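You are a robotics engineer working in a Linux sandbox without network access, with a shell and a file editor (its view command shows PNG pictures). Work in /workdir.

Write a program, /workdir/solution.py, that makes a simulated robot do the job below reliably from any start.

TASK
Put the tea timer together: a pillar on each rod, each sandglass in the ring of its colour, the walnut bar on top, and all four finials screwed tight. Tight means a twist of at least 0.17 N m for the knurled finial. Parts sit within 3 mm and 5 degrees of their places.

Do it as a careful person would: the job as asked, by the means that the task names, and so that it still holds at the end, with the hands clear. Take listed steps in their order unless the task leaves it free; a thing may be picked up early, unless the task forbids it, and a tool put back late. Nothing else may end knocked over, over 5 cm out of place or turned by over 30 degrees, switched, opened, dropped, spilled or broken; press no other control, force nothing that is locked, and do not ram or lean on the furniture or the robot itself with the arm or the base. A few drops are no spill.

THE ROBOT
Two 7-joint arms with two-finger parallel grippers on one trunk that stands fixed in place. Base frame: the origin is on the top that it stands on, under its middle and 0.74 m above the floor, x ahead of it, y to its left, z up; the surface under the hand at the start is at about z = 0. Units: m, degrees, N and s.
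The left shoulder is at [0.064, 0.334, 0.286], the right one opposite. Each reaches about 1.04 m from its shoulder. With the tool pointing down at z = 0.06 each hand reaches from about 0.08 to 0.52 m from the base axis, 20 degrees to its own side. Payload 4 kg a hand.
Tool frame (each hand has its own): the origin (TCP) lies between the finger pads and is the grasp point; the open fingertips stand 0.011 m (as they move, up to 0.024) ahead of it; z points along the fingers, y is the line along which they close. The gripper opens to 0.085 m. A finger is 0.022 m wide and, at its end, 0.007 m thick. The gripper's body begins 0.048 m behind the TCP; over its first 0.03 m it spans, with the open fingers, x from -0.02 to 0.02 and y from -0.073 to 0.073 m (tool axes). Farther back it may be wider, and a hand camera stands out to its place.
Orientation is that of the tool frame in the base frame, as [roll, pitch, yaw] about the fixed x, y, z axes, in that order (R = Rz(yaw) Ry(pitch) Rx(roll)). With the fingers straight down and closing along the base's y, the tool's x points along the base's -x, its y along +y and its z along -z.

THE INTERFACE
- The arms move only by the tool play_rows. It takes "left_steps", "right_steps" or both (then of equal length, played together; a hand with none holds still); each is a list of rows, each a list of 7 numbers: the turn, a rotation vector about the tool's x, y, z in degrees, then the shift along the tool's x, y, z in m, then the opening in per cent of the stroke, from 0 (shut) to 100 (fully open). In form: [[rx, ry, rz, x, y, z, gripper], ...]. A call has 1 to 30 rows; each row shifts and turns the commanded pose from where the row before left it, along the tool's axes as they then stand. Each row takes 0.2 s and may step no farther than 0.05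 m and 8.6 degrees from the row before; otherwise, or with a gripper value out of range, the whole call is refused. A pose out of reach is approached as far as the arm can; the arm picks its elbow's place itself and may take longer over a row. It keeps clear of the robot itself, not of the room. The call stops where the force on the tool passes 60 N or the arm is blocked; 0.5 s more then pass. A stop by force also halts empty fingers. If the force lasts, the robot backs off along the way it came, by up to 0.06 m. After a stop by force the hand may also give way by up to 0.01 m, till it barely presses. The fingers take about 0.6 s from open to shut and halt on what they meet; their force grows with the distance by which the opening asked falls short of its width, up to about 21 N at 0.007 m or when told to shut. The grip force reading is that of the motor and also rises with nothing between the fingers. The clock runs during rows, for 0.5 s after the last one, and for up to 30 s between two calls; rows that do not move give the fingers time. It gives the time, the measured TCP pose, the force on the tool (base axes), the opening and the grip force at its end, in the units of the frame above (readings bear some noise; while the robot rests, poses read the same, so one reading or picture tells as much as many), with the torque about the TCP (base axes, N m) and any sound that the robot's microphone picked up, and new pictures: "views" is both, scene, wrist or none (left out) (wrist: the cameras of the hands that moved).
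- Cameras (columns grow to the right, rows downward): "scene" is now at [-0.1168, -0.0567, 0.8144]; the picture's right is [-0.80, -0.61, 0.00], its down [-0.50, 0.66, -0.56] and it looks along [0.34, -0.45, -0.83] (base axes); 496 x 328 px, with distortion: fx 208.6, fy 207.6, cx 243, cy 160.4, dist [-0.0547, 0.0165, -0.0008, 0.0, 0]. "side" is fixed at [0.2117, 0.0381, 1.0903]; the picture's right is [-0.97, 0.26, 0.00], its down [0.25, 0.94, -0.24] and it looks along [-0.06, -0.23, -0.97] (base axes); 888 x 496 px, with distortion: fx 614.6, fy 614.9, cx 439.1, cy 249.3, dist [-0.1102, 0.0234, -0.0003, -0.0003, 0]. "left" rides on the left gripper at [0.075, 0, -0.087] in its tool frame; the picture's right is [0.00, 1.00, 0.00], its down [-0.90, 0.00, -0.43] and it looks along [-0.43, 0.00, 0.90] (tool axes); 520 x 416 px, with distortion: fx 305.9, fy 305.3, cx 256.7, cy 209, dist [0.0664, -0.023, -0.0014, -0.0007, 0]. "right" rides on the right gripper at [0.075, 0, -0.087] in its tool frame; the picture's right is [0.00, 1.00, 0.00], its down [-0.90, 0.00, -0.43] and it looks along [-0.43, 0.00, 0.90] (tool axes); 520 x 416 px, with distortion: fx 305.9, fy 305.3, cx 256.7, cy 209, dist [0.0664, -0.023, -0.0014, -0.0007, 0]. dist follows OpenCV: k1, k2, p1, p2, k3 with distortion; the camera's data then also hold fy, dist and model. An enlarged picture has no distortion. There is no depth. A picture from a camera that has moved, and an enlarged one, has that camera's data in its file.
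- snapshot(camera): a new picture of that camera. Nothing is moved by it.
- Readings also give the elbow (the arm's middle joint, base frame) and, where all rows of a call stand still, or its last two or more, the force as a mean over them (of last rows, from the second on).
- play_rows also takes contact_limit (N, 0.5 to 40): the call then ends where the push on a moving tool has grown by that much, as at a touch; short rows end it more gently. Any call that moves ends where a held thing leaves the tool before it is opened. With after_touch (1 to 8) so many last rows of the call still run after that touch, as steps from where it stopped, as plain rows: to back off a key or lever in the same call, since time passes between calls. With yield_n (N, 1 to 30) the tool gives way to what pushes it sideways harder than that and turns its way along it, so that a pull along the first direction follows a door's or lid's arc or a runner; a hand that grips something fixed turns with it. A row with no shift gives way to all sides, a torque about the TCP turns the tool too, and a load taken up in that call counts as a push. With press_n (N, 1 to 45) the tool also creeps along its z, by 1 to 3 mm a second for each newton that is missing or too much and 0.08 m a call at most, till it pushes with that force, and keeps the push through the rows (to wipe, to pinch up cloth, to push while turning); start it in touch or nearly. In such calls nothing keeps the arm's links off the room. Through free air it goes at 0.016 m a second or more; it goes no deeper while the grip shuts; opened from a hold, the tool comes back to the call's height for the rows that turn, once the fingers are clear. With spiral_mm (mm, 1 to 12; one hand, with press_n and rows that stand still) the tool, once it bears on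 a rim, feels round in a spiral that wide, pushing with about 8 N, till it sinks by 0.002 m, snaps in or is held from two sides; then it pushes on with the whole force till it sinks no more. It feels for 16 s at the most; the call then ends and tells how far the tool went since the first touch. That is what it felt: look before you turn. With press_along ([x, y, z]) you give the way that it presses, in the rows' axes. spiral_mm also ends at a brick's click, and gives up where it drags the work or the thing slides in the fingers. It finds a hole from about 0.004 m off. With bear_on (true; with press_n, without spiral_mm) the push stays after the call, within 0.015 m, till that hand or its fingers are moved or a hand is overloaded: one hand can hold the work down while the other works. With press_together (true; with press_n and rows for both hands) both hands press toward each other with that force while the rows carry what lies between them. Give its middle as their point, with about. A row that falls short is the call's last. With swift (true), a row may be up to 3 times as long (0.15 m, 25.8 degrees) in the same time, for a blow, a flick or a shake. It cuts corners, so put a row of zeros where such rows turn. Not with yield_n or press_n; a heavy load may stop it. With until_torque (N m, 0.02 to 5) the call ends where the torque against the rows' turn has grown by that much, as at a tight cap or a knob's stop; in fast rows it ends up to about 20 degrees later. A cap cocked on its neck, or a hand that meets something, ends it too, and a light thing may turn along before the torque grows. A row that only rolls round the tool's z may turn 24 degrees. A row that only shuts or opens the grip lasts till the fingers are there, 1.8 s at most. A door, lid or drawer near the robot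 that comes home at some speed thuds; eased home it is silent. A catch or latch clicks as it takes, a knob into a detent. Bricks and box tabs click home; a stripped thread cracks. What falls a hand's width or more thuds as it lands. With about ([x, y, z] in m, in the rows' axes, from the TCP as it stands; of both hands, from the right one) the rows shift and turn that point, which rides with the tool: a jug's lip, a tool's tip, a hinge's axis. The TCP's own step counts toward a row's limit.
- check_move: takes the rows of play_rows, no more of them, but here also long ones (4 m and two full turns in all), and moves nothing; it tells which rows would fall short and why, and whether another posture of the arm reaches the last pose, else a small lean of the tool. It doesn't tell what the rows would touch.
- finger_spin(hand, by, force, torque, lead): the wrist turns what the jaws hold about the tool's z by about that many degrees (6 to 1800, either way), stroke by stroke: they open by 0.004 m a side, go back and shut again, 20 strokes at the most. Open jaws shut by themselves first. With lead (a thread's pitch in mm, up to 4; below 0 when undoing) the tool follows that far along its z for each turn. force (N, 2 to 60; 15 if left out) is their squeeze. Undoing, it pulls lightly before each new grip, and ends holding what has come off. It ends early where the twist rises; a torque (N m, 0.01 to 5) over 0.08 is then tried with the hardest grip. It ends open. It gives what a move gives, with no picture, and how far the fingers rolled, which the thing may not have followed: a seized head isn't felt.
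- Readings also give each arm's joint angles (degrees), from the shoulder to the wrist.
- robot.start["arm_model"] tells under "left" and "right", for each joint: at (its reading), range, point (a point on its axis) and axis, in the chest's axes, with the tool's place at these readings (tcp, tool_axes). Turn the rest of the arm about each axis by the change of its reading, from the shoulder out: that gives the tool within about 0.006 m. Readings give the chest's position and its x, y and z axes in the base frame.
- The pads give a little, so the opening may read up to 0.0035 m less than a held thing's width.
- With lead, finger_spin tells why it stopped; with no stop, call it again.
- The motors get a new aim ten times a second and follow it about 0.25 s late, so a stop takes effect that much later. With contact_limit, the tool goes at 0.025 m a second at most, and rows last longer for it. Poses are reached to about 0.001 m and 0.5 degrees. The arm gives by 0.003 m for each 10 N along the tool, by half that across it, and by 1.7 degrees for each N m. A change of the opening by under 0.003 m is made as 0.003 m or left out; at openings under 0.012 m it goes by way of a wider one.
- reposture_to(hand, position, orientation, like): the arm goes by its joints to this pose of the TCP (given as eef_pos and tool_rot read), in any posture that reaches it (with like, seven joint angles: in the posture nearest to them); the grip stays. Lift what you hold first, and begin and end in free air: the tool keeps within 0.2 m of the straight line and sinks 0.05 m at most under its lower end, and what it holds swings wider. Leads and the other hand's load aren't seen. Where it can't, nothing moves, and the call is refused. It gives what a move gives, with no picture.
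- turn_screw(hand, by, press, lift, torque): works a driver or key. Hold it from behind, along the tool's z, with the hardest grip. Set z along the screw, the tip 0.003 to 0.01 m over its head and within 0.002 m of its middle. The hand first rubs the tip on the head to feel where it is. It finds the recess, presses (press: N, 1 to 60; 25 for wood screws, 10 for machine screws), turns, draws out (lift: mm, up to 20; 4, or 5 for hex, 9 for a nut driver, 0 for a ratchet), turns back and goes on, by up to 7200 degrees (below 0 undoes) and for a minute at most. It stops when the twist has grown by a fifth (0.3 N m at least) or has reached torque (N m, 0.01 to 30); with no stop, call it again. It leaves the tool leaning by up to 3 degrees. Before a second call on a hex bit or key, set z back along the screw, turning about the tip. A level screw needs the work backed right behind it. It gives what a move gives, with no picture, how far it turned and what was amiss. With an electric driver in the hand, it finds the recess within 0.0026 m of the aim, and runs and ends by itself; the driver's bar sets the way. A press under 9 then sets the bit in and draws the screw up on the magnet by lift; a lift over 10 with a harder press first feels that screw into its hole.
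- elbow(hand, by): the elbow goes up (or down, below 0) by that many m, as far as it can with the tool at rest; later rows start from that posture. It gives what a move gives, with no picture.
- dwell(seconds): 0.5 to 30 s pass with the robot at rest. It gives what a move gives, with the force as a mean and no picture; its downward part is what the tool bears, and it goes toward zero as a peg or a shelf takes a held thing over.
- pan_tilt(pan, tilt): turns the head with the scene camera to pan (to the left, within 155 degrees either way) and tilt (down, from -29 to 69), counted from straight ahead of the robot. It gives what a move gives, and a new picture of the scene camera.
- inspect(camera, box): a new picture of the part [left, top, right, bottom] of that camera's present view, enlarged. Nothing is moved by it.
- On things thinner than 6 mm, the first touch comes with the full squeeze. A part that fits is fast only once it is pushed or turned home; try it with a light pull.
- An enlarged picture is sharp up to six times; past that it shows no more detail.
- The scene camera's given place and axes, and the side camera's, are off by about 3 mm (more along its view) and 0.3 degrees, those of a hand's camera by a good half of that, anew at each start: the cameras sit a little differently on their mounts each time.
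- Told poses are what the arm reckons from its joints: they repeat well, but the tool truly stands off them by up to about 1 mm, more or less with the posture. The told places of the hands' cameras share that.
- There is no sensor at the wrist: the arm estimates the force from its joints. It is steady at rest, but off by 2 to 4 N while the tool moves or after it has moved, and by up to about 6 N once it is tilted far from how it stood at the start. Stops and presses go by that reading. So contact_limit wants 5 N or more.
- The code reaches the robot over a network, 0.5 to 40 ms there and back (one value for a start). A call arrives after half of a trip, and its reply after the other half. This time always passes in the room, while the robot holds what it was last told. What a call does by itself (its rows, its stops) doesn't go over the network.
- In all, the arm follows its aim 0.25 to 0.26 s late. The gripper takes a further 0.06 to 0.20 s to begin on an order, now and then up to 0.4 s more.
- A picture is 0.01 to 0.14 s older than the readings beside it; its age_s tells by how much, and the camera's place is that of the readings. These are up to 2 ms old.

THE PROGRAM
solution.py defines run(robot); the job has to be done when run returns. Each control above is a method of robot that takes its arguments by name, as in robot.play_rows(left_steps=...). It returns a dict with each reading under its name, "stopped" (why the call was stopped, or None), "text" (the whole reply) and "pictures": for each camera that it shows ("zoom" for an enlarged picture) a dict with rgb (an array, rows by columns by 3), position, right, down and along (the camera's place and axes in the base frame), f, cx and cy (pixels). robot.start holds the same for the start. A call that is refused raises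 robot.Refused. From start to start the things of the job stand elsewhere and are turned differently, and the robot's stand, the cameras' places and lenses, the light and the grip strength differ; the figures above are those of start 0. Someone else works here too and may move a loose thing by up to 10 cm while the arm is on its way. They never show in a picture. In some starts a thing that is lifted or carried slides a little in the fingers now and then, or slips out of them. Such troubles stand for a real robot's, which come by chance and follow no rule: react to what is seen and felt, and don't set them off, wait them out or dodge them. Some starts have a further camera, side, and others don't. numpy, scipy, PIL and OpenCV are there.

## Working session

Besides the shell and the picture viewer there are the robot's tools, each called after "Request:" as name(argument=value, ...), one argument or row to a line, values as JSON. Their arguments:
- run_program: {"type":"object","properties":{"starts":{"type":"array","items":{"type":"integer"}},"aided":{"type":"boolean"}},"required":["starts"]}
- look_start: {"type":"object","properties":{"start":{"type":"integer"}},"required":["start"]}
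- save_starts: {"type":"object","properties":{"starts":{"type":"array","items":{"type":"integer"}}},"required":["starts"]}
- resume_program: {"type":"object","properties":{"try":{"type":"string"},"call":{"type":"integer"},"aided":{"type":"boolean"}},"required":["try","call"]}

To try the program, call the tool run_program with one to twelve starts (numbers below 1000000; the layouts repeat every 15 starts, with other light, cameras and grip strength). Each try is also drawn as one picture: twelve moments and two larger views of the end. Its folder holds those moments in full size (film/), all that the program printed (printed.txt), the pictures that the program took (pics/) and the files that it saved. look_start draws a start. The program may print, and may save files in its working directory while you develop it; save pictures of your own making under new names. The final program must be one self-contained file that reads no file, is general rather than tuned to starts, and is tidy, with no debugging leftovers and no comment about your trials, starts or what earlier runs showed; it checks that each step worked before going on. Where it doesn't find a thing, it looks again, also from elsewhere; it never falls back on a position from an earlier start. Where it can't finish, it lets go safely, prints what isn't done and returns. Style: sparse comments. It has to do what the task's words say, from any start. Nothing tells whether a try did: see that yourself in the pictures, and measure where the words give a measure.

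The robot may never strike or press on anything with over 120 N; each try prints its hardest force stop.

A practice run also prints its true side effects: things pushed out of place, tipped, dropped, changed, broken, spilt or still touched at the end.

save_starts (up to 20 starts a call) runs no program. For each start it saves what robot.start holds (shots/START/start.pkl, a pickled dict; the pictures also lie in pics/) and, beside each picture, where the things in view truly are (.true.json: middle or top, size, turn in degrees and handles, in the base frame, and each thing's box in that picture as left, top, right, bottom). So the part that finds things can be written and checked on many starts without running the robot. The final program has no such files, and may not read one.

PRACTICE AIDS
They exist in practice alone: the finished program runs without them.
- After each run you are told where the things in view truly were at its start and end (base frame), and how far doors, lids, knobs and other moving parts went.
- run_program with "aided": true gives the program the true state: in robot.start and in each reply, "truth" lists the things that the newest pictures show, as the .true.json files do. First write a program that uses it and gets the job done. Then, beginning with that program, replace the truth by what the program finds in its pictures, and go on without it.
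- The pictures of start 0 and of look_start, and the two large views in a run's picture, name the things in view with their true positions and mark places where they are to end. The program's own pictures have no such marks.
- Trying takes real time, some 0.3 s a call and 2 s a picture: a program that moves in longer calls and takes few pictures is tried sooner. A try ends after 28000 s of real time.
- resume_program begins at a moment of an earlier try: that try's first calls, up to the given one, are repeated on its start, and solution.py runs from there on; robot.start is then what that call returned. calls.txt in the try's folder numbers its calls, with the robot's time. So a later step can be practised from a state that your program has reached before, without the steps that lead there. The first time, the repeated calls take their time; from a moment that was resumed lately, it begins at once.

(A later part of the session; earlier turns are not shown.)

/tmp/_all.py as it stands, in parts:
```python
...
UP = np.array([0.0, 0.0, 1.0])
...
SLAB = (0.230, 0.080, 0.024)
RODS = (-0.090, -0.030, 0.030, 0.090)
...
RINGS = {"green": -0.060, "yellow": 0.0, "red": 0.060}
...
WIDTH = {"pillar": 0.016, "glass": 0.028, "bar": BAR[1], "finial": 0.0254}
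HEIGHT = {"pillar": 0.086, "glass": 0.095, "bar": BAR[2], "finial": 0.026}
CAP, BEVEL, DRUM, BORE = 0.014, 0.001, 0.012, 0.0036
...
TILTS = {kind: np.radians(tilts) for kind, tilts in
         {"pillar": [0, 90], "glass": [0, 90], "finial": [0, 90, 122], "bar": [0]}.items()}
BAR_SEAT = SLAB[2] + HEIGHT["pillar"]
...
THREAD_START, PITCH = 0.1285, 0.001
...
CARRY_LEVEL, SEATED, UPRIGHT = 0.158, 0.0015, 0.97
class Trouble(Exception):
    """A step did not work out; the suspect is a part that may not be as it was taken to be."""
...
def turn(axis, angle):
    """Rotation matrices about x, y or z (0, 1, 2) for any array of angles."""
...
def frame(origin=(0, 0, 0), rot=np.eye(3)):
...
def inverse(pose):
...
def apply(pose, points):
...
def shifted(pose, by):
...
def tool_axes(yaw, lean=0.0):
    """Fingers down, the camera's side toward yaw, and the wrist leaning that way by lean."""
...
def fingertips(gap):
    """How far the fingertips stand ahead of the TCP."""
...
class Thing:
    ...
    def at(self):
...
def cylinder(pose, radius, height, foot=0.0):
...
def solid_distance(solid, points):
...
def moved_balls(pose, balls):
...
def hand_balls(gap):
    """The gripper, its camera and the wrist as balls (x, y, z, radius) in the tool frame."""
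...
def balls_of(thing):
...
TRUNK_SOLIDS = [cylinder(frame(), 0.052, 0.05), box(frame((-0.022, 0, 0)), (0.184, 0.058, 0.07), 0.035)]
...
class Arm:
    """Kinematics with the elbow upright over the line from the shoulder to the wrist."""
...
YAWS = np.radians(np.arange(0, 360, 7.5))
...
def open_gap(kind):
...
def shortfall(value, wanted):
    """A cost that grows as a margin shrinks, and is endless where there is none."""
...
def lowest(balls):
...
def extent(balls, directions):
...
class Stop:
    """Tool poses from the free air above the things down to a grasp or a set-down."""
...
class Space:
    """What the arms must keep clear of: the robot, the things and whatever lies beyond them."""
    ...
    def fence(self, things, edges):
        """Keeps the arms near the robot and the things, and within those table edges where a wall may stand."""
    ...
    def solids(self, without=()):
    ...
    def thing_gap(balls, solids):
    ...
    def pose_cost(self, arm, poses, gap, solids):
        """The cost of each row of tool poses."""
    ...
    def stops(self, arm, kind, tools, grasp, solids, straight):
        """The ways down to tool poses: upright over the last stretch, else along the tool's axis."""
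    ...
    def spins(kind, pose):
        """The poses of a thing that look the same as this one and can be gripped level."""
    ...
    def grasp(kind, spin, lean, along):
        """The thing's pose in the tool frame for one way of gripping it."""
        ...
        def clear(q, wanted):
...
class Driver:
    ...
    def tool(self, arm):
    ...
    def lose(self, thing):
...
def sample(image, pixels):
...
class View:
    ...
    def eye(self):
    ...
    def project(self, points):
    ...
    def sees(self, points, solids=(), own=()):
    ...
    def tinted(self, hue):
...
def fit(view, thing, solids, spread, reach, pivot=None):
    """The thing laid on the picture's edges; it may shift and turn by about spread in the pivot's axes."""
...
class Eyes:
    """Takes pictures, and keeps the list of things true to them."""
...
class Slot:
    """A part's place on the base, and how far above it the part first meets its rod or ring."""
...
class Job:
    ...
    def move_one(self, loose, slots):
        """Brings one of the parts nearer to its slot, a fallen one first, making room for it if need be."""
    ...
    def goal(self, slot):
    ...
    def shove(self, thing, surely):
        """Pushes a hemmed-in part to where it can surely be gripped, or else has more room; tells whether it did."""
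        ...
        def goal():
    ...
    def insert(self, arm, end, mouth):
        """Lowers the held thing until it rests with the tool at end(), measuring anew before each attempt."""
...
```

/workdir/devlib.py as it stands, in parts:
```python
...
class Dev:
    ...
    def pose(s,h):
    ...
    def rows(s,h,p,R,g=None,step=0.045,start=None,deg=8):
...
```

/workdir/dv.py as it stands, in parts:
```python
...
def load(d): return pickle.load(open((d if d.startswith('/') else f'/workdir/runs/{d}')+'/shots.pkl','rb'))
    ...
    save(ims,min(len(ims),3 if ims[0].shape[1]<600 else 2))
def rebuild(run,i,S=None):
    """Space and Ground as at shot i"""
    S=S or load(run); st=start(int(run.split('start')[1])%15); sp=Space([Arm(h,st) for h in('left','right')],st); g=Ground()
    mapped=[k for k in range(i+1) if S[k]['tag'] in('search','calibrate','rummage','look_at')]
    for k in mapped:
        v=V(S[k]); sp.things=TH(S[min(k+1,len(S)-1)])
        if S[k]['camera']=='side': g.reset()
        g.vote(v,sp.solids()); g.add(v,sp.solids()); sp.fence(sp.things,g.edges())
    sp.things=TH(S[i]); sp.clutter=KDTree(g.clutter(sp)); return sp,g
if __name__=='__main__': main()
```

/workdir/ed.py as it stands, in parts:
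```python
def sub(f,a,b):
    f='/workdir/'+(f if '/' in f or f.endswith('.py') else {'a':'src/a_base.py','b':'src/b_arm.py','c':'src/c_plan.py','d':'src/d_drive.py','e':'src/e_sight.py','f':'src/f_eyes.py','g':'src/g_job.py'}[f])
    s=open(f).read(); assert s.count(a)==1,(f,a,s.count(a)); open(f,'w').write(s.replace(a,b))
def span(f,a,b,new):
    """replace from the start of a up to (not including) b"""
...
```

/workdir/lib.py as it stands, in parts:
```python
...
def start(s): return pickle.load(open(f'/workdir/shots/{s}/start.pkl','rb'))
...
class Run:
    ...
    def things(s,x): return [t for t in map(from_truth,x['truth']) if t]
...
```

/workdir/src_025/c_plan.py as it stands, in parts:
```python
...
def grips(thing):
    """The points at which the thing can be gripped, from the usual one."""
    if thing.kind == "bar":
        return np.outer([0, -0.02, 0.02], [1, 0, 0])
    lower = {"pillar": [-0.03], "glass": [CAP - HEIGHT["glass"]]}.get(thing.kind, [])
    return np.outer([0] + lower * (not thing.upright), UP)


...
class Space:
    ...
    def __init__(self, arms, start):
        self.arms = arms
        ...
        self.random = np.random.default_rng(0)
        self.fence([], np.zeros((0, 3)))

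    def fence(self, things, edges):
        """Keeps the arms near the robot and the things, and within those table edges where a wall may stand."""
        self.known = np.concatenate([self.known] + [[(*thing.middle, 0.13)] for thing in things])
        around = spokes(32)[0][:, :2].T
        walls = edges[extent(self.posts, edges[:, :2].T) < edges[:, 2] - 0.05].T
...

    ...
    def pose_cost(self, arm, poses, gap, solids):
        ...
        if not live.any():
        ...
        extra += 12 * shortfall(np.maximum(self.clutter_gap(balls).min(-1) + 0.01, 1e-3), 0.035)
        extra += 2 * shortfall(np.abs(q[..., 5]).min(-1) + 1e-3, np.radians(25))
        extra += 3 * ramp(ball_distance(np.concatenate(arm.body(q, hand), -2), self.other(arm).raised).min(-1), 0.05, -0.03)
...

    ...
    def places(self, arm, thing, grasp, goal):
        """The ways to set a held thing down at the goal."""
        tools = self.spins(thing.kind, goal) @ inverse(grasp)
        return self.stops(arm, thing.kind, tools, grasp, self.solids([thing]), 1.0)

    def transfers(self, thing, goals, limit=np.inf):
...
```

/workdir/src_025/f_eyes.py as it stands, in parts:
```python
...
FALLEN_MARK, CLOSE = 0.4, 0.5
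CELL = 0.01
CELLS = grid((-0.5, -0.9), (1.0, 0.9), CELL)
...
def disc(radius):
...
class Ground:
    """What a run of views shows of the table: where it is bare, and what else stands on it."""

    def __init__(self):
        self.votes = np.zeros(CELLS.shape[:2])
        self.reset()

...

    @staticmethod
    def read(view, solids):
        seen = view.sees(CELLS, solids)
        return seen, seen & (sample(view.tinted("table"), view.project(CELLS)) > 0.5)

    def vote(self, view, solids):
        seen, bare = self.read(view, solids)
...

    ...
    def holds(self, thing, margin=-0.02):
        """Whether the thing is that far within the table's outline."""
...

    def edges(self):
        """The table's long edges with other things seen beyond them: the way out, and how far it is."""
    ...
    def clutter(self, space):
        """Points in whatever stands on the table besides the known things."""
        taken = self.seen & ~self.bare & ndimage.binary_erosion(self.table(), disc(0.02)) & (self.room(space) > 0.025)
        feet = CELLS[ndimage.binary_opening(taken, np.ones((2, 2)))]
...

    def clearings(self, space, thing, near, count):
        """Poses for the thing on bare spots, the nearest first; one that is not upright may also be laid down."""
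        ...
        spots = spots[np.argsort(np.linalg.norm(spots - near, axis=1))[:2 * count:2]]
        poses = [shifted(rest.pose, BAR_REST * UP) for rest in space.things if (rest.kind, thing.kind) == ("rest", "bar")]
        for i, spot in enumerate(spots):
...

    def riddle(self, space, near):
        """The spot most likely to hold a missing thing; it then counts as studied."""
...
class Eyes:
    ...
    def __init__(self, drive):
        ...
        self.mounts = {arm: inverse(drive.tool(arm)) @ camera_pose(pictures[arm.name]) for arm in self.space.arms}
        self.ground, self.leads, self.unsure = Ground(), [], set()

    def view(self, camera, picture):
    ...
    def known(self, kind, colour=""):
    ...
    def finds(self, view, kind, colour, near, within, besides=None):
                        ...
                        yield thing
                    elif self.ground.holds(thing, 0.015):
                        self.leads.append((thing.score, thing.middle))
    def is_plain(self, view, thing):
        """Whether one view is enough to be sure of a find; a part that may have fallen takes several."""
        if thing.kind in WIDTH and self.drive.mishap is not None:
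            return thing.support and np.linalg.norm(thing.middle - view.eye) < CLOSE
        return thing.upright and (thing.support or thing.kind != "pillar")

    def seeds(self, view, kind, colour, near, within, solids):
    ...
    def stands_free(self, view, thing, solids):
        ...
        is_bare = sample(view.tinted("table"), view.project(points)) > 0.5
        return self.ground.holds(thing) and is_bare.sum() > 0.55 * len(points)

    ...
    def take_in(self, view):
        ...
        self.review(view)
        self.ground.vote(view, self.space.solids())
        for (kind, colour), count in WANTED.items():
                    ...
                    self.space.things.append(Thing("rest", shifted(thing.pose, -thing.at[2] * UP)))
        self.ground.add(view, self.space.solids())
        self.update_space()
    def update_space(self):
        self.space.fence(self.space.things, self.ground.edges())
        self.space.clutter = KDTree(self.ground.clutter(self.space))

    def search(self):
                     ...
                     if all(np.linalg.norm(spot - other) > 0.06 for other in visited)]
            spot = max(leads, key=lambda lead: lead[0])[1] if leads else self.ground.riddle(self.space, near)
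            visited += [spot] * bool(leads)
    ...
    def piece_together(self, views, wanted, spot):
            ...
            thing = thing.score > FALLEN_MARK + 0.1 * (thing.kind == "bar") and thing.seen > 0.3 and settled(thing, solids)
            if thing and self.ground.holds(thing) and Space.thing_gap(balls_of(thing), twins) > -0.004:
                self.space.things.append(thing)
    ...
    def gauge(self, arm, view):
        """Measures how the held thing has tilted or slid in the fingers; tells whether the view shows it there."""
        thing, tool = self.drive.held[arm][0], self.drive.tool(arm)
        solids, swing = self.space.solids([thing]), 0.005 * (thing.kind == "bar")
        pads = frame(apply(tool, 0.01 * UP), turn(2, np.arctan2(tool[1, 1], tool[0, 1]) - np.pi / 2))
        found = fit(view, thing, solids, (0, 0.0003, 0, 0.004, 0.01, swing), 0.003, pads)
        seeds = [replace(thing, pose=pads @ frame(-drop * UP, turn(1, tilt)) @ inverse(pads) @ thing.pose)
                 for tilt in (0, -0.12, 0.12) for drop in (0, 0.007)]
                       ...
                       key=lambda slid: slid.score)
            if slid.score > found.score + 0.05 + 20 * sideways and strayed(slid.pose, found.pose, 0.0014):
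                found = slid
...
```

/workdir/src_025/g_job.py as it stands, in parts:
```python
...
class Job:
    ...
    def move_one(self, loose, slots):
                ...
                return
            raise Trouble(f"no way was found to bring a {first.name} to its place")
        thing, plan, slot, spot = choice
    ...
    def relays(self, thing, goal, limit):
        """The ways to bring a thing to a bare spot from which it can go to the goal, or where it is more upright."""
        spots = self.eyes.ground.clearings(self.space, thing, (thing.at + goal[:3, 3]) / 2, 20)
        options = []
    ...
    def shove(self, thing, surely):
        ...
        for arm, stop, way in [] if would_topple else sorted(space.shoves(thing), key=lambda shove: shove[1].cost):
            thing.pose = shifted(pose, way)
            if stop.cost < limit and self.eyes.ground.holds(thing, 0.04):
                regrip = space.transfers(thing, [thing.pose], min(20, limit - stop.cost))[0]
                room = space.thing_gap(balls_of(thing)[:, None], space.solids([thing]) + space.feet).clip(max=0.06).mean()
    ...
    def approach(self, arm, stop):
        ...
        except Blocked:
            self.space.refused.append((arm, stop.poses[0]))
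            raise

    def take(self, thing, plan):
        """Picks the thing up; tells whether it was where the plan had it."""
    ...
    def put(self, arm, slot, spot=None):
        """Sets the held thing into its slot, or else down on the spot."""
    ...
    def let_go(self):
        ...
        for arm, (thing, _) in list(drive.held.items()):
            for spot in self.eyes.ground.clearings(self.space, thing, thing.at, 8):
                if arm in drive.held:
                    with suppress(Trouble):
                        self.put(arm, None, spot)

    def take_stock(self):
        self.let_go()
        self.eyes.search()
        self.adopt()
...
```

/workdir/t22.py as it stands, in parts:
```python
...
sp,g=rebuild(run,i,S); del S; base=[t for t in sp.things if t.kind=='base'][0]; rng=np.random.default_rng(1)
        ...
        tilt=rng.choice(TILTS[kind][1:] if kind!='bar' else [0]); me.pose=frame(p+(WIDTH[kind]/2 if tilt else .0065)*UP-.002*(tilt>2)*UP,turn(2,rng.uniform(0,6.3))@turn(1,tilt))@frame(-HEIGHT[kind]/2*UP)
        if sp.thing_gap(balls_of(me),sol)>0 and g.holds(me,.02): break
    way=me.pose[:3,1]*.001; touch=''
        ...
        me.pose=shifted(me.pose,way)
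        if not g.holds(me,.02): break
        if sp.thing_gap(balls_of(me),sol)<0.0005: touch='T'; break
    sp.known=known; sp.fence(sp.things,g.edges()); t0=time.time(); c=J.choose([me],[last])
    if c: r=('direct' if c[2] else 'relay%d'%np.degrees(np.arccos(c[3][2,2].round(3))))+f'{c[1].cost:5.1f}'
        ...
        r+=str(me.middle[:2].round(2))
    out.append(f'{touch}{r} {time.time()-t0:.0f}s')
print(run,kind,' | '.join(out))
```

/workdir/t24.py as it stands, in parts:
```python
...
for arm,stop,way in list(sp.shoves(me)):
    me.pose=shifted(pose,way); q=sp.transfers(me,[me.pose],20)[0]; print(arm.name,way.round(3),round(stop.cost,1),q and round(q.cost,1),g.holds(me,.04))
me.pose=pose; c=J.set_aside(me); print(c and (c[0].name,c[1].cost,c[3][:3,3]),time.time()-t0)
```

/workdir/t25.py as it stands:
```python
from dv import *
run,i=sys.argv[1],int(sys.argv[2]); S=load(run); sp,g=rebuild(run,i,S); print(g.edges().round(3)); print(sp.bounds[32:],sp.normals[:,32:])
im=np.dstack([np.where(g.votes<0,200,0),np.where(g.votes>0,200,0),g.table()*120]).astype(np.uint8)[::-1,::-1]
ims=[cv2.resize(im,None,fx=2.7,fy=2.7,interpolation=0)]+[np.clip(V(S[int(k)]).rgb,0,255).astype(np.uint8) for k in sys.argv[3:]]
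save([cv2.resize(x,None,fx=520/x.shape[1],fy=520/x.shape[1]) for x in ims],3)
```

```bash
cd /workdir && python3 lg.py 024_start47 490 502 "track|view|missing" | cut -c1-260; sed -n '998p' runs/024_start47/log.txt | cut -c100-400; python3 lg.py 024_start47 238 246 "view|missing" | cut -c1-200; python3 dv.py 024_start47 57 66 75 135 136 134
```

```text
490 P l 910.8 [0.230 -0.420 0.031] [179.8 -20.3 -130.1] F [1.1 0.3 0.8]  gap 0.027 
491 P l 913.1 [0.250 -0.398 0.185] [179.9 -20.5 -130.6] F [0.8 0.1 0.5]  gap 0.027 
gauge red sandglass True sc 0.52/0.29 foot [-69.2 0.1 -39.9] d [0.1 0.1 -0.1] rot [-0. -0.1 -0. ]
< take = True [1.3s]
> put(left None [0.306 0.053 0.014 ])
> approach(left stop([0.362 -0.002 0.028],cost 3.5))
493 R l 915.8 [0.324 -0.343 0.188] [-178.2 -24.9 -101.8] F [-0.6 -1.5 -0.2]  gap 0.027  [61.1 48.3 -3.2 59.8 -14.7 52.1 45.7]
494 R l 918.2 [0.371 -0.201 0.185] [-177.6 -31.2 -73.1] F [-0.7 -0.6 0.9]  gap 0.027  [55.5 30.6 -1.2 98.5 -16.0 21.0 29.5]
495 R l 920.6 [0.362 -0.002 0.186] [-179.8 -40.0 -45.1] F [0.1 -1.3 0.3]  gap 0.027  [50.4 12.9 0.9 137.2 -15.9 -10.4 12.1]
gauge red sandglass True sc 0.73/0.28 foot [-64.6 0.1 -46.6] d [4.6 0.1 -6.7] rot [-0. -4.2 0. ]
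EVENT gauge red sandglass True [4.6 0.1 -6.7] [-0. -4. 0.]
> insert(left  0.000)
498 P l 926.2 [0.358 -0.006 0.074] [180.0 -42.8 -45.8] F [-4.7 -3.9 0.9]  gap 0.027  {'contact_limit': 12.0} ['the left upper arm leant
< insert raised Trouble('the left hand met something on its way')
EVENT Trouble the left hand met something on its way
< put raised Trouble('the left hand met something on its way')
> recover(the left hand met something on its way)
> let_go()
499 P l 931.1 [0.358 -0.006 0.183] [-180.0 -42.9 -45.9] F [-0.3 -1.6 -0.8]  gap 0.027  {'contact_limit': 15.0} ['the left upper arm lea
> put(left None [0.3 0.06 0. ])
< put raised Trouble('the red sandglass could not be brought over its place')
EVENT Trouble the red sandglass could not be brought over its place
> put(left None [0.252 0.06 0.014 ])
< put raised Trouble('the red sandglass could not be brought over its place')
EVENT Trouble the red sandglass could not be brought over its place
> put(left None [0.34 0.06 0. ])
< put raised Trouble('the red sandglass could not be brought over its place')
EVENT Trouble the red sandglass could not be brought over its place
> put(left None [0.375 0.027 0.014 ])
< put raised Trouble('the red sandglass could not be brought over its place')
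EVENT Trouble the red sandglass could not be brought over its place
> put(left None [0.34 0.02 0. ])
< put raised Trouble('the red sandglass could not be brought over its place')
EVENT Trouble the red sandglass could not be brought over its place
> put(left None [0.335 0.067 0.014 ])
< put raised Trouble('the red sandglass could not be brought over its place')
EVENT Trouble the red sandglass could not be brought over its place
> put(left None [0.34 0.1 0. ])
< put raised Trouble('the red sandglass could not be brought over its place')
EVENT Trouble the red sandglass could not be brought over its place
> put(left None [0.311 0.062 0.014 ])
< put raised Trouble('the red sandglass could not be brought over its place')
EVENT Trouble the red sandglass could not be brought over its place
> put(left None [0.38 0.06 0. ])
< put raised Trouble('the red sandglass could not be brought over its place')
EVENT Trouble the red sandglass could not be brought over its place
> put(left None [0.426 0.068 0.014 ])
< put raised Trouble('the red sandglass could not be brought over its place')
EVENT Trouble the red sandglass could not be brought over its place
> put(left None [0.38 0.02 0. ])
< put raised Trouble('the red sandglass could not be brought over its place')
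EVENT Trouble the red sandglass could not be brought over its place
> put(left None [0.339 0.045 0.014 ])
> approach(left stop([0.406 0.003 0.026],cost 1.0))
500 R l 933.6 [0.406 0.003 0.183] [-179.9 -44.4 -32.8] F [-1.2 -0.4 1.0]  gap 0.027  ['hardest press of base trunk or arm so far: 31 N'
gauge red sandglass True sc 0.73/0.27 foot [-64.7 0. -46.5] d [-0.1 -0.1 0.1] rot [0. 0.1 0. ]
> insert(left  0.000)
1 gap 0.0272 gf 37.5 {'contact_limit': 12.0} ['the left upper arm leant on something, up to 35 N', 'hardest press of base, trunk or arm so far: 31 N', 'stops so far: 1', 'stopped in row 13 (left hand): the arm was blocked (upper arm on something outside); the commanded pose is now the measured one'] 
track base True sc 0.67/0.60 at [0.249 -0.306 0. ] d [-0.7 0.2 -0. ] tilt 0.0 yaw -44.29
track yellow sandglass True sc 0.67/0.59 at [-0.011 -0.277 -0. ] d [-0.6 -1.3 0. ] tilt 0.0
UNEARTH green sandglass [62 63 64] [0.266 -0.259 0. ] YES sc 0.57 tilt 66 true [0.268 -0.259 0.03] tilt 68 yaw 79.0 err [-1. 1. 2.]
> confirm(())
> choose((<green sandglass [0.310 -0.263 0.012] tilt 65.7 yaw -139.5 sc 0.57/1.00>) (slot(glass,-0.06) slot(glass,0.0) slot(glass,0.06)
< choose = (<green sandglass [0.310 -0.263 0.012] tilt 65.7 yaw -139.5 sc 0.57/1.00> plan(right,cost 10.4,lean 4) None [0.487 -0.098 0.
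> take(<green sandglass [0.310 -0.263 0.012] tilt 65.7 yaw -139.5 sc 0.57/1.00> plan(right,cost 10.4,lean 4))
239 P r 447.0 [0.345 -0.258 0.182] [179.9 19.9 0.1] F [0.7 -2.1 1.5]  gap 0.04 
> approach(right stop([0.305 -0.262 0.03 ],cost 6.4))
240 R r 448.6 [0.304 -0.262 0.183] [-180.0 4.2 -6.1] F [0.2 -0.7 1.5]  gap 0.04  [13.6 5.8 0.1 126.5 -1.8 51.6 -18.4]
track green sandglass True sc 0.51/1.00 at [0.309 -0.263 0.012] d [-0.5 -0. -0. ] tilt 65.7
track green sandglass True sc 0.51/1.00 at [0.309 -0.263 0.012] d [0. -0. -0.] tilt 65.7
243 P r 454.2 [0.304 -0.262 0.064] [-180.0 4.3 -6.1] F [-0.1 -0.7 1.1]  gap 0.04  {'contact_limit': 12.0}
track green sandglass True sc 0.46/0.69 at [0.308 -0.263 0.012] d [-1. -0. -0.] tilt 65.7
245 P r 456.7 [0.303 -0.262 0.039] [179.8 4.3 -6.1] F [1.3 -2.8 1.6]  gap 0.04  {'contact_limit': 8.0} ["stopped in row 7 (right hand):
246 P r 457.6 [0.303 -0.262 0.039] [179.7 4.3 -6.1] F [0.7 -2.3 1.5]  gap 0.04  {'contact_limit': 8.0} ["stopped in row 2 (right hand):
< take raised Trouble('something was in the way to the green sandglass')
EVENT Trouble something was in the way to the green sandglass
> recover(something was in the way to the green sandglass)
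> let_go()
```

View /workdir/pics/a.png

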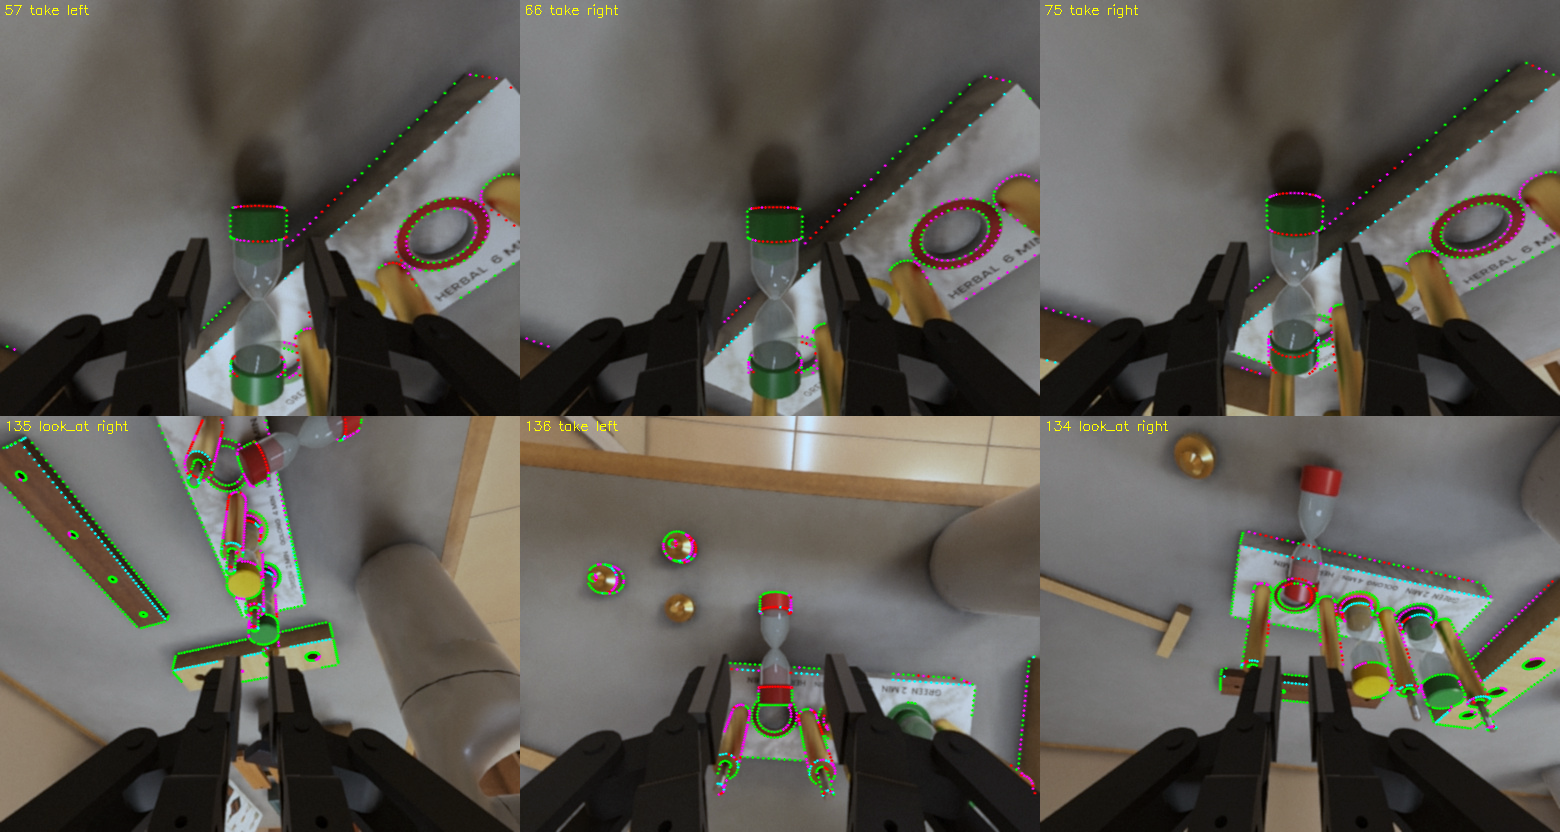

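```bash
cd /workdir && python3 - <<'E'
from ed import *
# table outline from the stretches by the trunk and the fixtures
sub('f','''    def __init__(self):
        self.votes = np.zeros(CELLS.shape[:2])
''','''    def __init__(self, space):
        self.space, self.votes = space, np.zeros(CELLS.shape[:2])
''')
span('f','    @staticmethod\n    def read(view, solids):','    def edges(self):','''    def read(self, view):
        seen = view.sees(CELLS, self.space.solids())
        return seen, seen & (sample(view.tinted("table"), view.project(CELLS)) > 0.5)

    def vote(self, view):
        seen, bare = self.read(view)
        self.votes += 2 * bare - seen

    def add(self, view):
        seen, bare = self.read(view)
        self.views.append(view)
        self.seen |= seen
        self.bare |= bare
        self.studied |= ndimage.binary_erosion(seen & (np.linalg.norm(CELLS - view.eye, axis=-1) < CLOSE), disc(0.02))

    def outline(self):
        """The corners, as cell numbers, of the hull around the large bare stretches that the work stands by."""
        labels = ndimage.label(ndimage.binary_opening(self.votes > 0, disc(0.02)))[0]
        fixtures = [thing.at for thing in self.space.things if thing.kind not in WIDTH]
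        if fixtures:
            beside = np.any([np.linalg.norm(CELLS - at, axis=-1) < 0.13 for at in fixtures + [0]], 0)
            labels *= np.isin(labels, labels[beside])
        sizes = np.bincount(labels.ravel(), labels.ravel() > 0)
        cells = np.argwhere(sizes[labels] > max(0.08 * sizes.max(), 1))
        return cv2.convexHull(np.int32(cells if len(cells) else [(0, 0)]))[:, 0]

    def table(self):
        return cv2.fillConvexPoly(np.zeros(self.votes.shape, np.uint8), self.outline()[:, ::-1].copy(), 1) > 0

    def depth(self, thing):
        """How far the thing is within the table's outline."""
        return cv2.pointPolygonTest(self.outline(), ((thing.middle - CELLS[0, 0])[:2] / CELL).tolist(), True) * CELL

''')
sub('f','''    @staticmethod
    def room(space):
        """Each cell's distance from the known things and the robot's feet."""
        return np.min([solid_distance(solid, CELLS + 0.015 * UP) for solid in space.solids() + space.feet], 0)

    def clutter(self, space):''','''    def room(self):
        """Each cell's distance from the known things and the robot's feet."""
        return np.min([solid_distance(solid, CELLS + 0.015 * UP) for solid in self.space.solids() + self.space.feet], 0)

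    def clutter(self):''')
s=open('src/f_eyes.py').read()
s=s.replace('self.room(space)','self.room()').replace('clearings(self, space, thing','clearings(self, thing').replace('for rest in space.things','for rest in self.space.things').replace('riddle(self, space, near)','riddle(self, near)').replace('riddle(self.space, near)','riddle(near)').replace('Ground(), [], set()','Ground(self.space), [], set()')
s=s.replace('self.ground.vote(view, self.space.solids())','self.ground.vote(view)').replace('self.ground.add(view, self.space.solids())','self.ground.add(view)').replace('self.ground.clutter(self.space)','self.ground.clutter()')
s=s.replace('self.ground.holds(thing, 0.015)','self.ground.depth(thing) > 0.015').replace('return self.ground.holds(thing) and','return self.ground.depth(thing) > -0.02 and').replace('if thing and self.ground.holds(thing) and','if thing and self.ground.depth(thing) > 0.02 - 0.1 * (thing.score - 0.2) and')
open('src/f_eyes.py','w').write(s)
s=open('src/g_job.py').read()
s=s.replace('clearings(self.space, ','clearings(').replace('self.eyes.ground.holds(thing, 0.04)','self.eyes.ground.depth(thing) > 0.04')
open('src/g_job.py','w').write(s)
sub('f','''        self.space.fence(self.space.things, self.ground.edges())
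''','''        around = [(*thing.middle, 0.13 if thing.upright else min(self.ground.depth(thing), 0.2)) for thing in self.space.things]
        self.space.fence(np.reshape(around, (-1, 4)), self.ground.edges())
''')
sub('c','self.fence([], np.zeros((0, 3)))','self.fence(self.robot, np.zeros((0, 3)))')
sub('c','''    def fence(self, things, edges):
        """Keeps the arms near the robot and the things, and within those table edges where a wall may stand."""
        self.known = np.concatenate([self.known] + [[(*thing.middle, 0.13)] for thing in things])
''','''    def fence(self, balls, edges):
        """Keeps the arms among the balls known to be free of walls, and within those table edges where one may stand."""
        self.known = np.concatenate([self.known, balls])
''')
# far finds are only leads
sub('f','''        """Whether one view is enough to be sure of a find; a part that may have fallen takes several."""
        if thing.kind in WIDTH and self.drive.mishap is not None:
            return thing.support and np.linalg.norm(thing.middle - view.eye) < CLOSE
        return thing.upright and (thing.support or thing.kind != "pillar")
''','''        """Whether one view is enough to be sure of a find; one far from the base, or that may have fallen, takes several."""
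        if thing.kind in WIDTH and self.drive.mishap is not None:
            return thing.support and np.linalg.norm(thing.middle - view.eye) < CLOSE
        is_at_hand = thing.kind == "base" or any(np.linalg.norm(thing.at - base.at) < CLOSE for base in self.known("base"))
        return is_at_hand and thing.upright and (thing.support or thing.kind != "pillar")
''')
sub('f','''            spot = max(leads, key=lambda lead: lead[0])[1] if leads''','''            leads = [lead for lead in leads if lead[0] > 0.15 - 0.05 * attempt]
            spot = max(leads, key=lambda lead: lead[0])[1] if leads''')
# gauge
sub('f','''        thing, tool = self.drive.held[arm][0], self.drive.tool(arm)
''','''        (thing, grasp), tool = self.drive.held[arm], self.drive.tool(arm)
''')
sub('f','''        found = fit(view, thing, solids, (0, 0.0003, 0, 0.004, 0.01, swing), 0.003, pads)
''','''        if abs(grasp[2, 2]) > 0.93:
            found, doubt = fit(view, thing, solids, (0, 0.0003, 0, 0.004, 0.01, swing), 0.003, pads), 0.05
        else:
            # The depth of a thing held aslant hardly shows, so it is moved only across the line of sight.
            across = frame(pads[:3, 3], view.pose[:3, :3])
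            found, doubt = fit(view, thing, solids, (0.0005, 0.001, 0, 0, 0.01, 0.01), 0.003, across), 0.2
''')
sub('f','found.score + 0.05 + 20 * sideways','found.score + doubt + 20 * sideways')
# wrist singularity
sub('c','extra += 2 * shortfall(np.abs(q[..., 5]).min(-1) + 1e-3, np.radians(25))','extra += 6 * shortfall(np.abs(q[..., 5]).min(-1) - np.radians(10), np.radians(20))')
# set-downs with the fingertips beyond the thing
sub('c','''        tools = self.spins(thing.kind, goal) @ inverse(grasp)
        return self.stops(arm, thing.kind, tools, grasp,''','''        tools = self.spins(thing.kind, goal) @ inverse(grasp)
        lifts = np.clip(0.001 - lowest(moved_balls(tools, hand_balls(open_gap(thing.kind)))), 0, 0.004)
        return self.stops(arm, thing.kind, shifted(tools, np.outer(lifts, UP)), grasp,''')
sub('g','''                        self.put(arm, None, spot)

''','''                        self.put(arm, None, spot)
            if arm in drive.held:
                raise Trouble(f"the {thing.name} could not be set down")

''')
sub('g','thing, thing.at, 8):','thing, thing.at, 20):')
sub('g','''raise Trouble(f"no way was found to bring a {first.name} to its place")''','''raise Trouble(f"no way was found to bring a {first.name} to its place", first)''')
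# grips
sub('c','''"glass": [CAP - HEIGHT["glass"]]}''','''"glass": [0.004, CAP - HEIGHT["glass"] - 0.004]}''')
E
sed -i 's/g=Ground()/g=Ground(sp)/; s/g.vote(v,sp.solids()); g.add(v,sp.solids()); sp.fence(sp.things,g.edges())/g.vote(v); g.add(v); refence(sp,g)/; s/g.clutter(sp)/g.clutter()/' dv.py
python3 - <<'E'
s=open('/workdir/dv.py').read()
s=s.replace('def rebuild(','def refence(sp,g): sp.fence(np.reshape([(*t.middle,.13 if t.upright else min(g.depth(t),.2)) for t in sp.things],(-1,4)),g.edges())\ndef rebuild(')
open('/workdir/dv.py','w').write(s)
E
sed -i 's/sp.fence(sp.things,g.edges())/refence(sp,g)/; s/not g.holds(me,.02)/g.depth(me)<.02/; s/g.holds(me,.02)/g.depth(me)>.02/' t22.py; sed -i 's/g.holds(me,.04)/g.depth(me)>.04/' t24.py
grep -n "holds" src/*.py tail.py x3.py; python3 t25.py 024_start45 350 0
```

```text
[[ 0.715 -0.699  0.874]
 [ 0.707  0.707  0.417]
 [ 0.5    0.866  0.508]
 [-0.707 -0.707  0.233]]
[0.8742 0.4172 0.5077] [[ 0.715   0.7071  0.4997]
 [-0.6991  0.7071  0.8662]]
```

```bash
cd /workdir && python3 - <<'E'
from ed import *
span('c','''    @staticmethod
    def pushers(height):''','''    @staticmethod
    def rolls(''','''    @staticmethod
    def pushers(height):
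        """Pairs of poses of the shut hand over the floor: clear of a face of that height at x = 0, and with its tips on it."""
        leans = np.radians([0, -12, 12, -25, 25, -40, 40])
        axes = turn(1, leans)[:, None, None] @ turn(0, leans)[:, None] @ tool_axes(YAWS[::12])
        tools = frame(-fingertips(0) * axes[..., 2], axes).reshape(-1, 4, 4)
        tools = shifted(tools, np.outer(0.0025 - lowest(moved_balls(tools, hand_balls(0))), UP))
        x, _, z, radius = moved_balls(tools, hand_balls(0)).T
        fronts = np.stack([np.where(z - radius < height, x + radius, -1).max(0) + 0.007,
                           np.where(z < 0.013, x + radius, -1).max(0)], 1)
        pairs = shifted(tools[:, None], fronts[..., None] * [-1, 0, 0])[np.ptp(fronts, axis=1) < 0.04]
        return np.concatenate([shifted(pairs, (0, y, 0)) for y in (0, -0.006, 0.006)])

    def shoves(self, thing):
        """Ways to push a thing aside with the shut fingers: the arm, the hand's poses and the thing's shift."""
        balls, solids = balls_of(thing), self.solids([thing])
        axis, pushers = thing.pose[:3, 2 * (thing.kind != "bar")], self.pushers(2 * balls[0, 3])
        for angle in np.arctan2(axis[1], axis[0]) + YAWS[::3 if thing.kind == "finial" else 12]:
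            way = turn(2, angle)[:, 0]
            rear = thing.middle - (extent(balls, -way[:2, None])[0] + thing.middle @ way) * way
            tools = frame((*rear[:2], max(lowest(balls), 0)), turn(2, angle)) @ np.repeat(pushers, [3, 4], axis=1)
            for length in (0.025, 0.05, 0.1, 0.15, 0.2):
                gaps = self.thing_gap(balls + np.linspace(0, length * np.r_[way, 0], 15)[:, None], solids + self.feet)
                if gaps.min() < min(gaps[0], 0) - 0.003:
                    break
                poses = shifted(tools, [CARRY_LEVEL * UP, 0.08 * UP, *np.linspace(0, length * way, 5)])
                costs = np.array([self.pose_cost(arm, poses, 0.0, solids) for arm in self.arms]) + 4 * (1 + tools[:, 0, 2, 2])
                k, i = np.unravel_index(costs.argmin(), costs.shape)
                if not np.isfinite(costs[k, i]):
                    break
                yield self.arms[k], Stop(poses[i], costs[k, i] + 20 * length), length * way
                tools = tools[np.isfinite(costs).any(0)]

''')
sub('g','''            thing.pose = shifted(pose, way)
            drive.lose(thing)
''','''            space.refused.append((arm, stop.poses[0]))
            thing.pose = shifted(pose, way)
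            drive.lose(thing)
''')
E
(python3 t24.py 024_start54 98 | tail -12) ; (python3 t24.py 024_start46 274 | tail -12)
```

```text
Traceback (most recent call last):
  File "/workdir/t24.py", line 7, in <module>
    me=[t for t in sp.things if not t.upright][0]; pose=me.pose=shifted(me.pose,np.array([float(x) for x in sys.argv[3:]] or 0)); t0=time.time()
       ~~~~~~~~~~~~~~~~~~~~~~~~~~~~~~~~~~~~~~~^^^
IndexError: list index out of range
Traceback (most recent call last):
  File "/workdir/t24.py", line 7, in <module>
    me=[t for t in sp.things if not t.upright][0]; pose=me.pose=shifted(me.pose,np.array([float(x) for x in sys.argv[3:]] or 0)); t0=time.time()
       ~~~~~~~~~~~~~~~~~~~~~~~~~~~~~~~~~~~~~~~^^^
IndexError: list index out of range
```

```bash
cd /workdir && cat > t31.py <<'E'
from dv import *
import os
# what the job would do with a fallen part, shoves taken as ideal
def world(run,i=None):
    f=f'/tmp/w_{run}_{i}.pkl'
    if not os.path.exists(f):
        S=load(run); sp,g=rebuild(run,i or [k for k,x in enumerate(S) if x['tag']=='take'][0],S)
        pickle.dump(([(t.kind,t.pose,t.colour) for t in sp.things],sp.known,sp.clutter.data,g.votes,g.seen,g.bare),open(f,'wb'))
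    T,known,cl,votes,seen,bare=pickle.load(open(f,'rb')); st=start(int(run.split('start')[1])%15); sp=Space([Arm(h,st) for h in('left','right')],st); g=Ground(sp)
    sp.things=[Thing(*t) for t in T]; sp.known=known; sp.clutter=KDTree(cl); g.votes,g.seen,g.bare=votes,seen,bare; refence(sp,g)
    J=Job.__new__(Job); J.space=sp; J.base=base=[t for t in sp.things if t.kind=='base'][0]; J.eyes=Eyes.__new__(Eyes); J.eyes.ground=g; J.eyes.space=sp
    J.slots=[Slot("pillar","",(x,0,SLAB[2]),1) for x in RODS]+[Slot("glass",h,(x,0,.018),1) for h,x in RINGS.items()]+[Slot("bar","",(0,0,BAR_SEAT),1)]+[Slot("finial","",(x,0,THREAD_START),1) for x in RODS]
    for t in sp.things:
        if t.kind in WIDTH and t.upright and abs(apply(inverse(base.pose),t.at)[1])<.004 and t.at[2]>.015: t.support=base
    return J
def solve(J,me,slot):
    out=[]; t0=time.time(); refence(J.space,J.eyes.ground); J.space.refused.clear()
    class D:
        aim={a:np.eye(4) for a in J.space.arms}
        def __getattr__(s,n): return lambda *a,**k: None
    def app(arm,stop): out.append(f"shove({stop.cost:.0f},{np.linalg.norm(stop.poses[-1]-stop.poses[3])*133:.0f}cm)")
    def take(t,plan): J.cur=t,plan; return True
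    def put(arm,sl,spot):
        t,plan=J.cur; out.append(('direct' if sl else 'relay' if t is me else 'aside')+f'{plan.cost:.0f}')
        if t is me: raise KeyError
        t.pose=spot
    def fetch(t):
        r=J.space.snatches(t)
        if r: out.append(f'fetch{r[0][1].cost:.0f}'); raise KeyError
    J.drive,J.approach,J.take,J.put,J.take_stock,J.fetch=D(),app,take,put,lambda:None,fetch; p=me.middle
    try:
        for _ in range(4): J.move_one([me],[slot])
        out.append('LOOP'+str(p[:2].round(3)))
    except KeyError: pass
    except Trouble: out.append('NONE'+str(p[:2].round(3)))
    return '>'.join(out)+f' {time.time()-t0:.0f}s'
def lay(kind,col,mid,yaw,tilt=90): return Thing(kind,frame(mid,turn(2,np.radians(yaw))@turn(1,np.radians(tilt)))@frame(-HEIGHT[kind]/2*UP),col)
def cases():
    for run,i,a,k in [('024_start54',98,('pillar','',(.045,.033,.008),-36),1),('024_start46',274,('glass','yellow',(.135,-.025,.038),68),5),('024_start46',274,('glass','yellow',(.135,-.025,.038),248),5)]:
        J=world(run,i); me=lay(*a); J.space.things.append(me); print(run,a,solve(J,me,J.slots[k]),flush=True)
def randoms(run,kind,N,only=None):
    J=world(run); sp,g,slots=J.space,J.eyes.ground,J.slots; orig=[(t,t.pose) for t in sp.things]; known=sp.known; out=[]
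    for n in range(N):
        rng=np.random.default_rng(n)
        for t,p in orig: t.pose,t.support=p,None
        free=[t for t,_ in orig]; mine=[s for s in slots if s.kind==kind]; last=mine[rng.integers(len(mine))]
        for s in slots[:slots.index(mine[-1])+1]:
            t=[t for t in free if (t.kind,t.colour)==(s.kind,s.colour)][0]; free.remove(t)
            if s is last: me=t
            else: t.pose,t.support=J.goal(s),J.base
        sol=sp.solids([me])+TRUNK_SOLIDS+[cylinder(frame(a.shoulder*[1,1,0]),.048,.3) for a in sp.arms]; home=me.at
        while True:
            p=(home+rng.uniform()*(J.goal(last)[:3,3]-home)+rng.normal(size=3)*.04)*[1,1,0]
            tilt=rng.choice(TILTS[kind][1:] if kind!='bar' else [0]); me.pose=frame(p+(WIDTH[kind]/2 if tilt else .0065)*UP-.002*(tilt>2)*UP,turn(2,rng.uniform(0,6.3))@turn(1,tilt))@frame(-HEIGHT[kind]/2*UP)
            if sp.thing_gap(balls_of(me),sol)>0 and g.depth(me)>.02: break
        way=me.pose[:3,1]*.001; touch=''
        for _ in range(int(rng.uniform(0,120))*(tilt>0)):
            me.pose=shifted(me.pose,way)
            if g.depth(me)<.02: break
            if sp.thing_gap(balls_of(me),sol)<0.0005: touch='T'; break
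        if only and n not in only: continue
        sp.known=known; out.append(f'{n}:{touch}{solve(J,me,last)}')
    print(run,kind,' | '.join(out),flush=True)
if __name__=='__main__':
    if len(sys.argv)==1: cases()
    else: randoms(sys.argv[1],sys.argv[2],int(sys.argv[3]),[int(x) for x in sys.argv[4:]])
E
export OMP_NUM_THREADS=1 OPENBLAS_NUM_THREADS=1; python3 t31.py & timeout 560 python3 t31.py 023_start30 finial 20; wait
```

```text
024_start54 ('pillar', '', (0.045, 0.033, 0.008), -36) shove(13,2cm)>shove(6,2cm)>NONE[0.045 0.033] 22s
024_start46 ('glass', 'yellow', (0.135, -0.025, 0.038), 68) NONE[ 0.135 -0.025] 4s
024_start46 ('glass', 'yellow', (0.135, -0.025, 0.038), 248) NONE[ 0.135 -0.025] 4s
023_start30 finial 0:Tshove(2,5cm)>relay3 10s | 1:relay15 2s | 2:relay2 4s | 3:relay3 3s | 4:relay6 2s | 5:relay5 3s | 6:Tshove(2,5cm)>relay3 8s | 7:relay6 2s | 8:Tshove(4,10cm)>relay3 9s | 9:Tshove(6,10cm)>relay2 8s | 10:relay12 3s | 11:relay2 4s | 12:shove(5,20cm)>relay3 12s | 13:Tshove(1,2cm)>relay2 8s | 14:relay5 3s | 15:relay21 2s | 16:Tshove(5,15cm)>relay2 7s | 17:relay5 2s | 18:relay3 3s | 19:relay4 4s
```

```bash
cd /workdir && cat > t32.py <<'E'
import sys,re,glob,numpy as np
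for r in sys.argv[1:]:
    L=[l.strip() for l in open(f'{r}/log.txt')]; rows=[]; cur=None
    for i,l in enumerate(L):
        if l.startswith('> screw'): cur=[]; rows.append(cur); prev=None
        if l.startswith('> choose'): cur=None
        if cur is None: continue
        m=re.match(r'\d+ play_rows (.) .* T (\S+) gap (\S+) gf (\S+)',l)
        if m:
            shut=float(m[3])<.028
            if shut and prev: cur.append(f'{float(m[2]):.2f}'[-4:].replace('0.','.') if float(m[2])>=0 else f'{float(m[2]):.2f}'.replace('0.','.')); gf=m[4]; h=m[1]
            prev=shut
        m=re.match(r'TWIST \w+ (\S+) (\w+) (\S+) \[\((\S+),.*?\] \[\((\S+),',l)
        if m: cur.append(f'<{m[1]}{m[2][0]} {(float(m[4])-float(m[5])+20)%360-20:.0f}°>'); yaw=float(m[5])
        m=re.match(r'PRESSED \[\((\S+),',l)
        if m: cur[-1]+=f'P{(yaw-float(m[1])+20)%360-20:.0f}°'; yaw=float(m[1])
        if l.startswith('TWIST') and 'True' in l: cur.insert(0,h+gf)
    for c in rows:
        k=[j for j,x in enumerate(c) if x[0]=='<']
        if k: print(r[-2:],c[0],'free %.2f±%.2f'%(np.mean(f:=[float(x) for x in c[1:k[0]-1]]),np.std(f)),' '.join(c[k[0]-1:]))
E
python3 t32.py runs/023_start3[0-35-9] runs/023_start4?
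```

```text
30 r42.2 free 0.04±0.08 -.06 <0.22T 87°> .14
30 r41.3 free 0.07±0.05 -.10 <0.22T 83°> -.05
30 l41.4 free -0.15±0.09 -.15 <0.22T 79°> .13
30 l41.6 free -0.14±0.09 -.07 <0.22F 140°> <0.22T 67°> -.01
31 l38.2 free -0.08±0.04 -.19 <0.22T 79°> .21
31 l38.2 free -0.06±0.06 .00 <0.22T 86°> .19
31 l37.7 free -0.03±0.06 .05 <0.22T 99°> .06
31 l37.8 free -0.02±0.07 -.14 <0.22T 78°> .32
32 r37.2 free 0.03±0.09 .04 <0.22T 85°> .07
32 r38.0 free 0.07±0.08 .01 <0.22T 78°> .06
32 l38.1 free 0.02±0.06 .05 <0.22T 84°> .02
32 l37.5 free 0.01±0.06 .00 <0.22F 139°> <0.22T 60°> .18
33 r31.7 free -0.08±0.04 -.09 <0.22T 81°> -.02P26°
33 l32.1 free 0.02±0.07 .14 <0.22F 69°> <0.22T 0°> -.06P26°
33 r31.6 free -0.04±0.05 -.10 <0.22F 88°> <0.22F 0°> <0.22F 1°> .18P20° .06P5° <0.18F 0°> <0.18F 0°> <0.18F 0°> .17P3° .05P3° <0.12T 0°> .02P2°
33 l31.4 free 0.03±0.10 .07 <0.22F 140°> <0.22T 66°> .30P24°
35 r41.9 free 0.09±0.05 .06 <0.22T 99°> .16
35 l42.0 free 0.06±0.04 -.03 <0.22T 79°> .19
35 r42.4 free 0.01±0.05 -.05 <0.22T 85°> .16
35 l41.4 free 0.06±0.04 .04 <0.22F 140°> <0.22T 58°> .23
36 r20.9 free -0.05±0.08 .12 <0.22T 79°> .11P26°
36 r21.0 free -0.02±0.07 .01 <0.22F 78°> <0.22F 1°> <0.22F 0°> .11P23° .20P5° <0.18T 0°> .07P4°
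36 l21.2 free -0.02±0.05 -.02 <0.22F 84°> <0.22F 0°> <0.22F 1°> .03P20° .13P4° <0.18F 0°> <0.18F 0°> <0.18T 0°> .10P3°
36 l20.7 free -0.05±0.06 -.04 <0.22F 140°> <0.22F 65°> <0.22F 0°> -.09P21° .07P5° <0.18T 0°> .06P2°
37 r39.9 free 0.06±0.08 .03 <0.22T 82°> .19
37 r39.8 free 0.04±0.06 .12 <0.22T 82°> .24
37 l39.3 free -0.07±0.06 -.13 <0.22T 85°> .23
37 l40.1 free -0.01±0.05 .00 <0.22F 140°> <0.22T 64°> .05
38 l37.9 free -0.04±0.09 -.11 <0.22T 80°> .07
38 l37.7 free -0.04±0.06 .04 <0.22T 87°> .19
38 l38.3 free -0.07±0.09 -.06 <0.22T 84°> .06
38 l37.8 free -0.01±0.08 .08 <0.22T 83°> .28
39 l22.7 free -0.00±0.06 -.11 <0.22F 89°> <0.22F 1°> <0.22F 0°> -.02P27° .09P6° <0.18F 0°> <0.18F 0°> <0.18F 0°> -.02P5° .01P3° <0.12T 0°> .09P3°
39 l22.8 free 0.01±0.05 -.08 <0.22F 131°> <0.22F 86°> <0.22F -1°> <0.22F 1°> .01P21° .08P5° <0.18T 0°> .08P4°
39 l22.7 free 0.01±0.05 -.02 <0.22F 95°> <0.22F 0°> <0.22F 1°> .14P23° .11P4° <0.18T 0°> .11P4°
39 r23.1 free -0.03±0.07 -.13 <0.22F 96°> <0.22F 0°> <0.22F 0°> -.02P24° .07P2° <0.18F 0°> <0.18F 0°> <0.18F 0°> .21P3° -.06P2° <0.12T 0°> .04P1°
40 r38.8 free -0.08±0.07 .05 <0.22T 79°> .10
40 r38.5 free -0.01±0.08 -.09 <0.22T 80°> .10
40 l38.5 free 0.16±0.09 .29 <0.22T 83°> .24
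40 l38.3 free 0.19±0.06 .18 <0.22F 140°> <0.22T 89°> .51
41 l36.9 free 0.08±0.06 .11 <0.22T 79°> .23
41 l36.8 free 0.13±0.04 .13 <0.22T 89°> .32
41 l36.6 free 0.13±0.03 .14 <0.22F 85°> <0.22F 1°> <0.22F 0°> .50P22° .33P7° <0.18T 0°> .42
41 l36.7 free 0.11±0.05 .18 <0.22T 89°> .31
```

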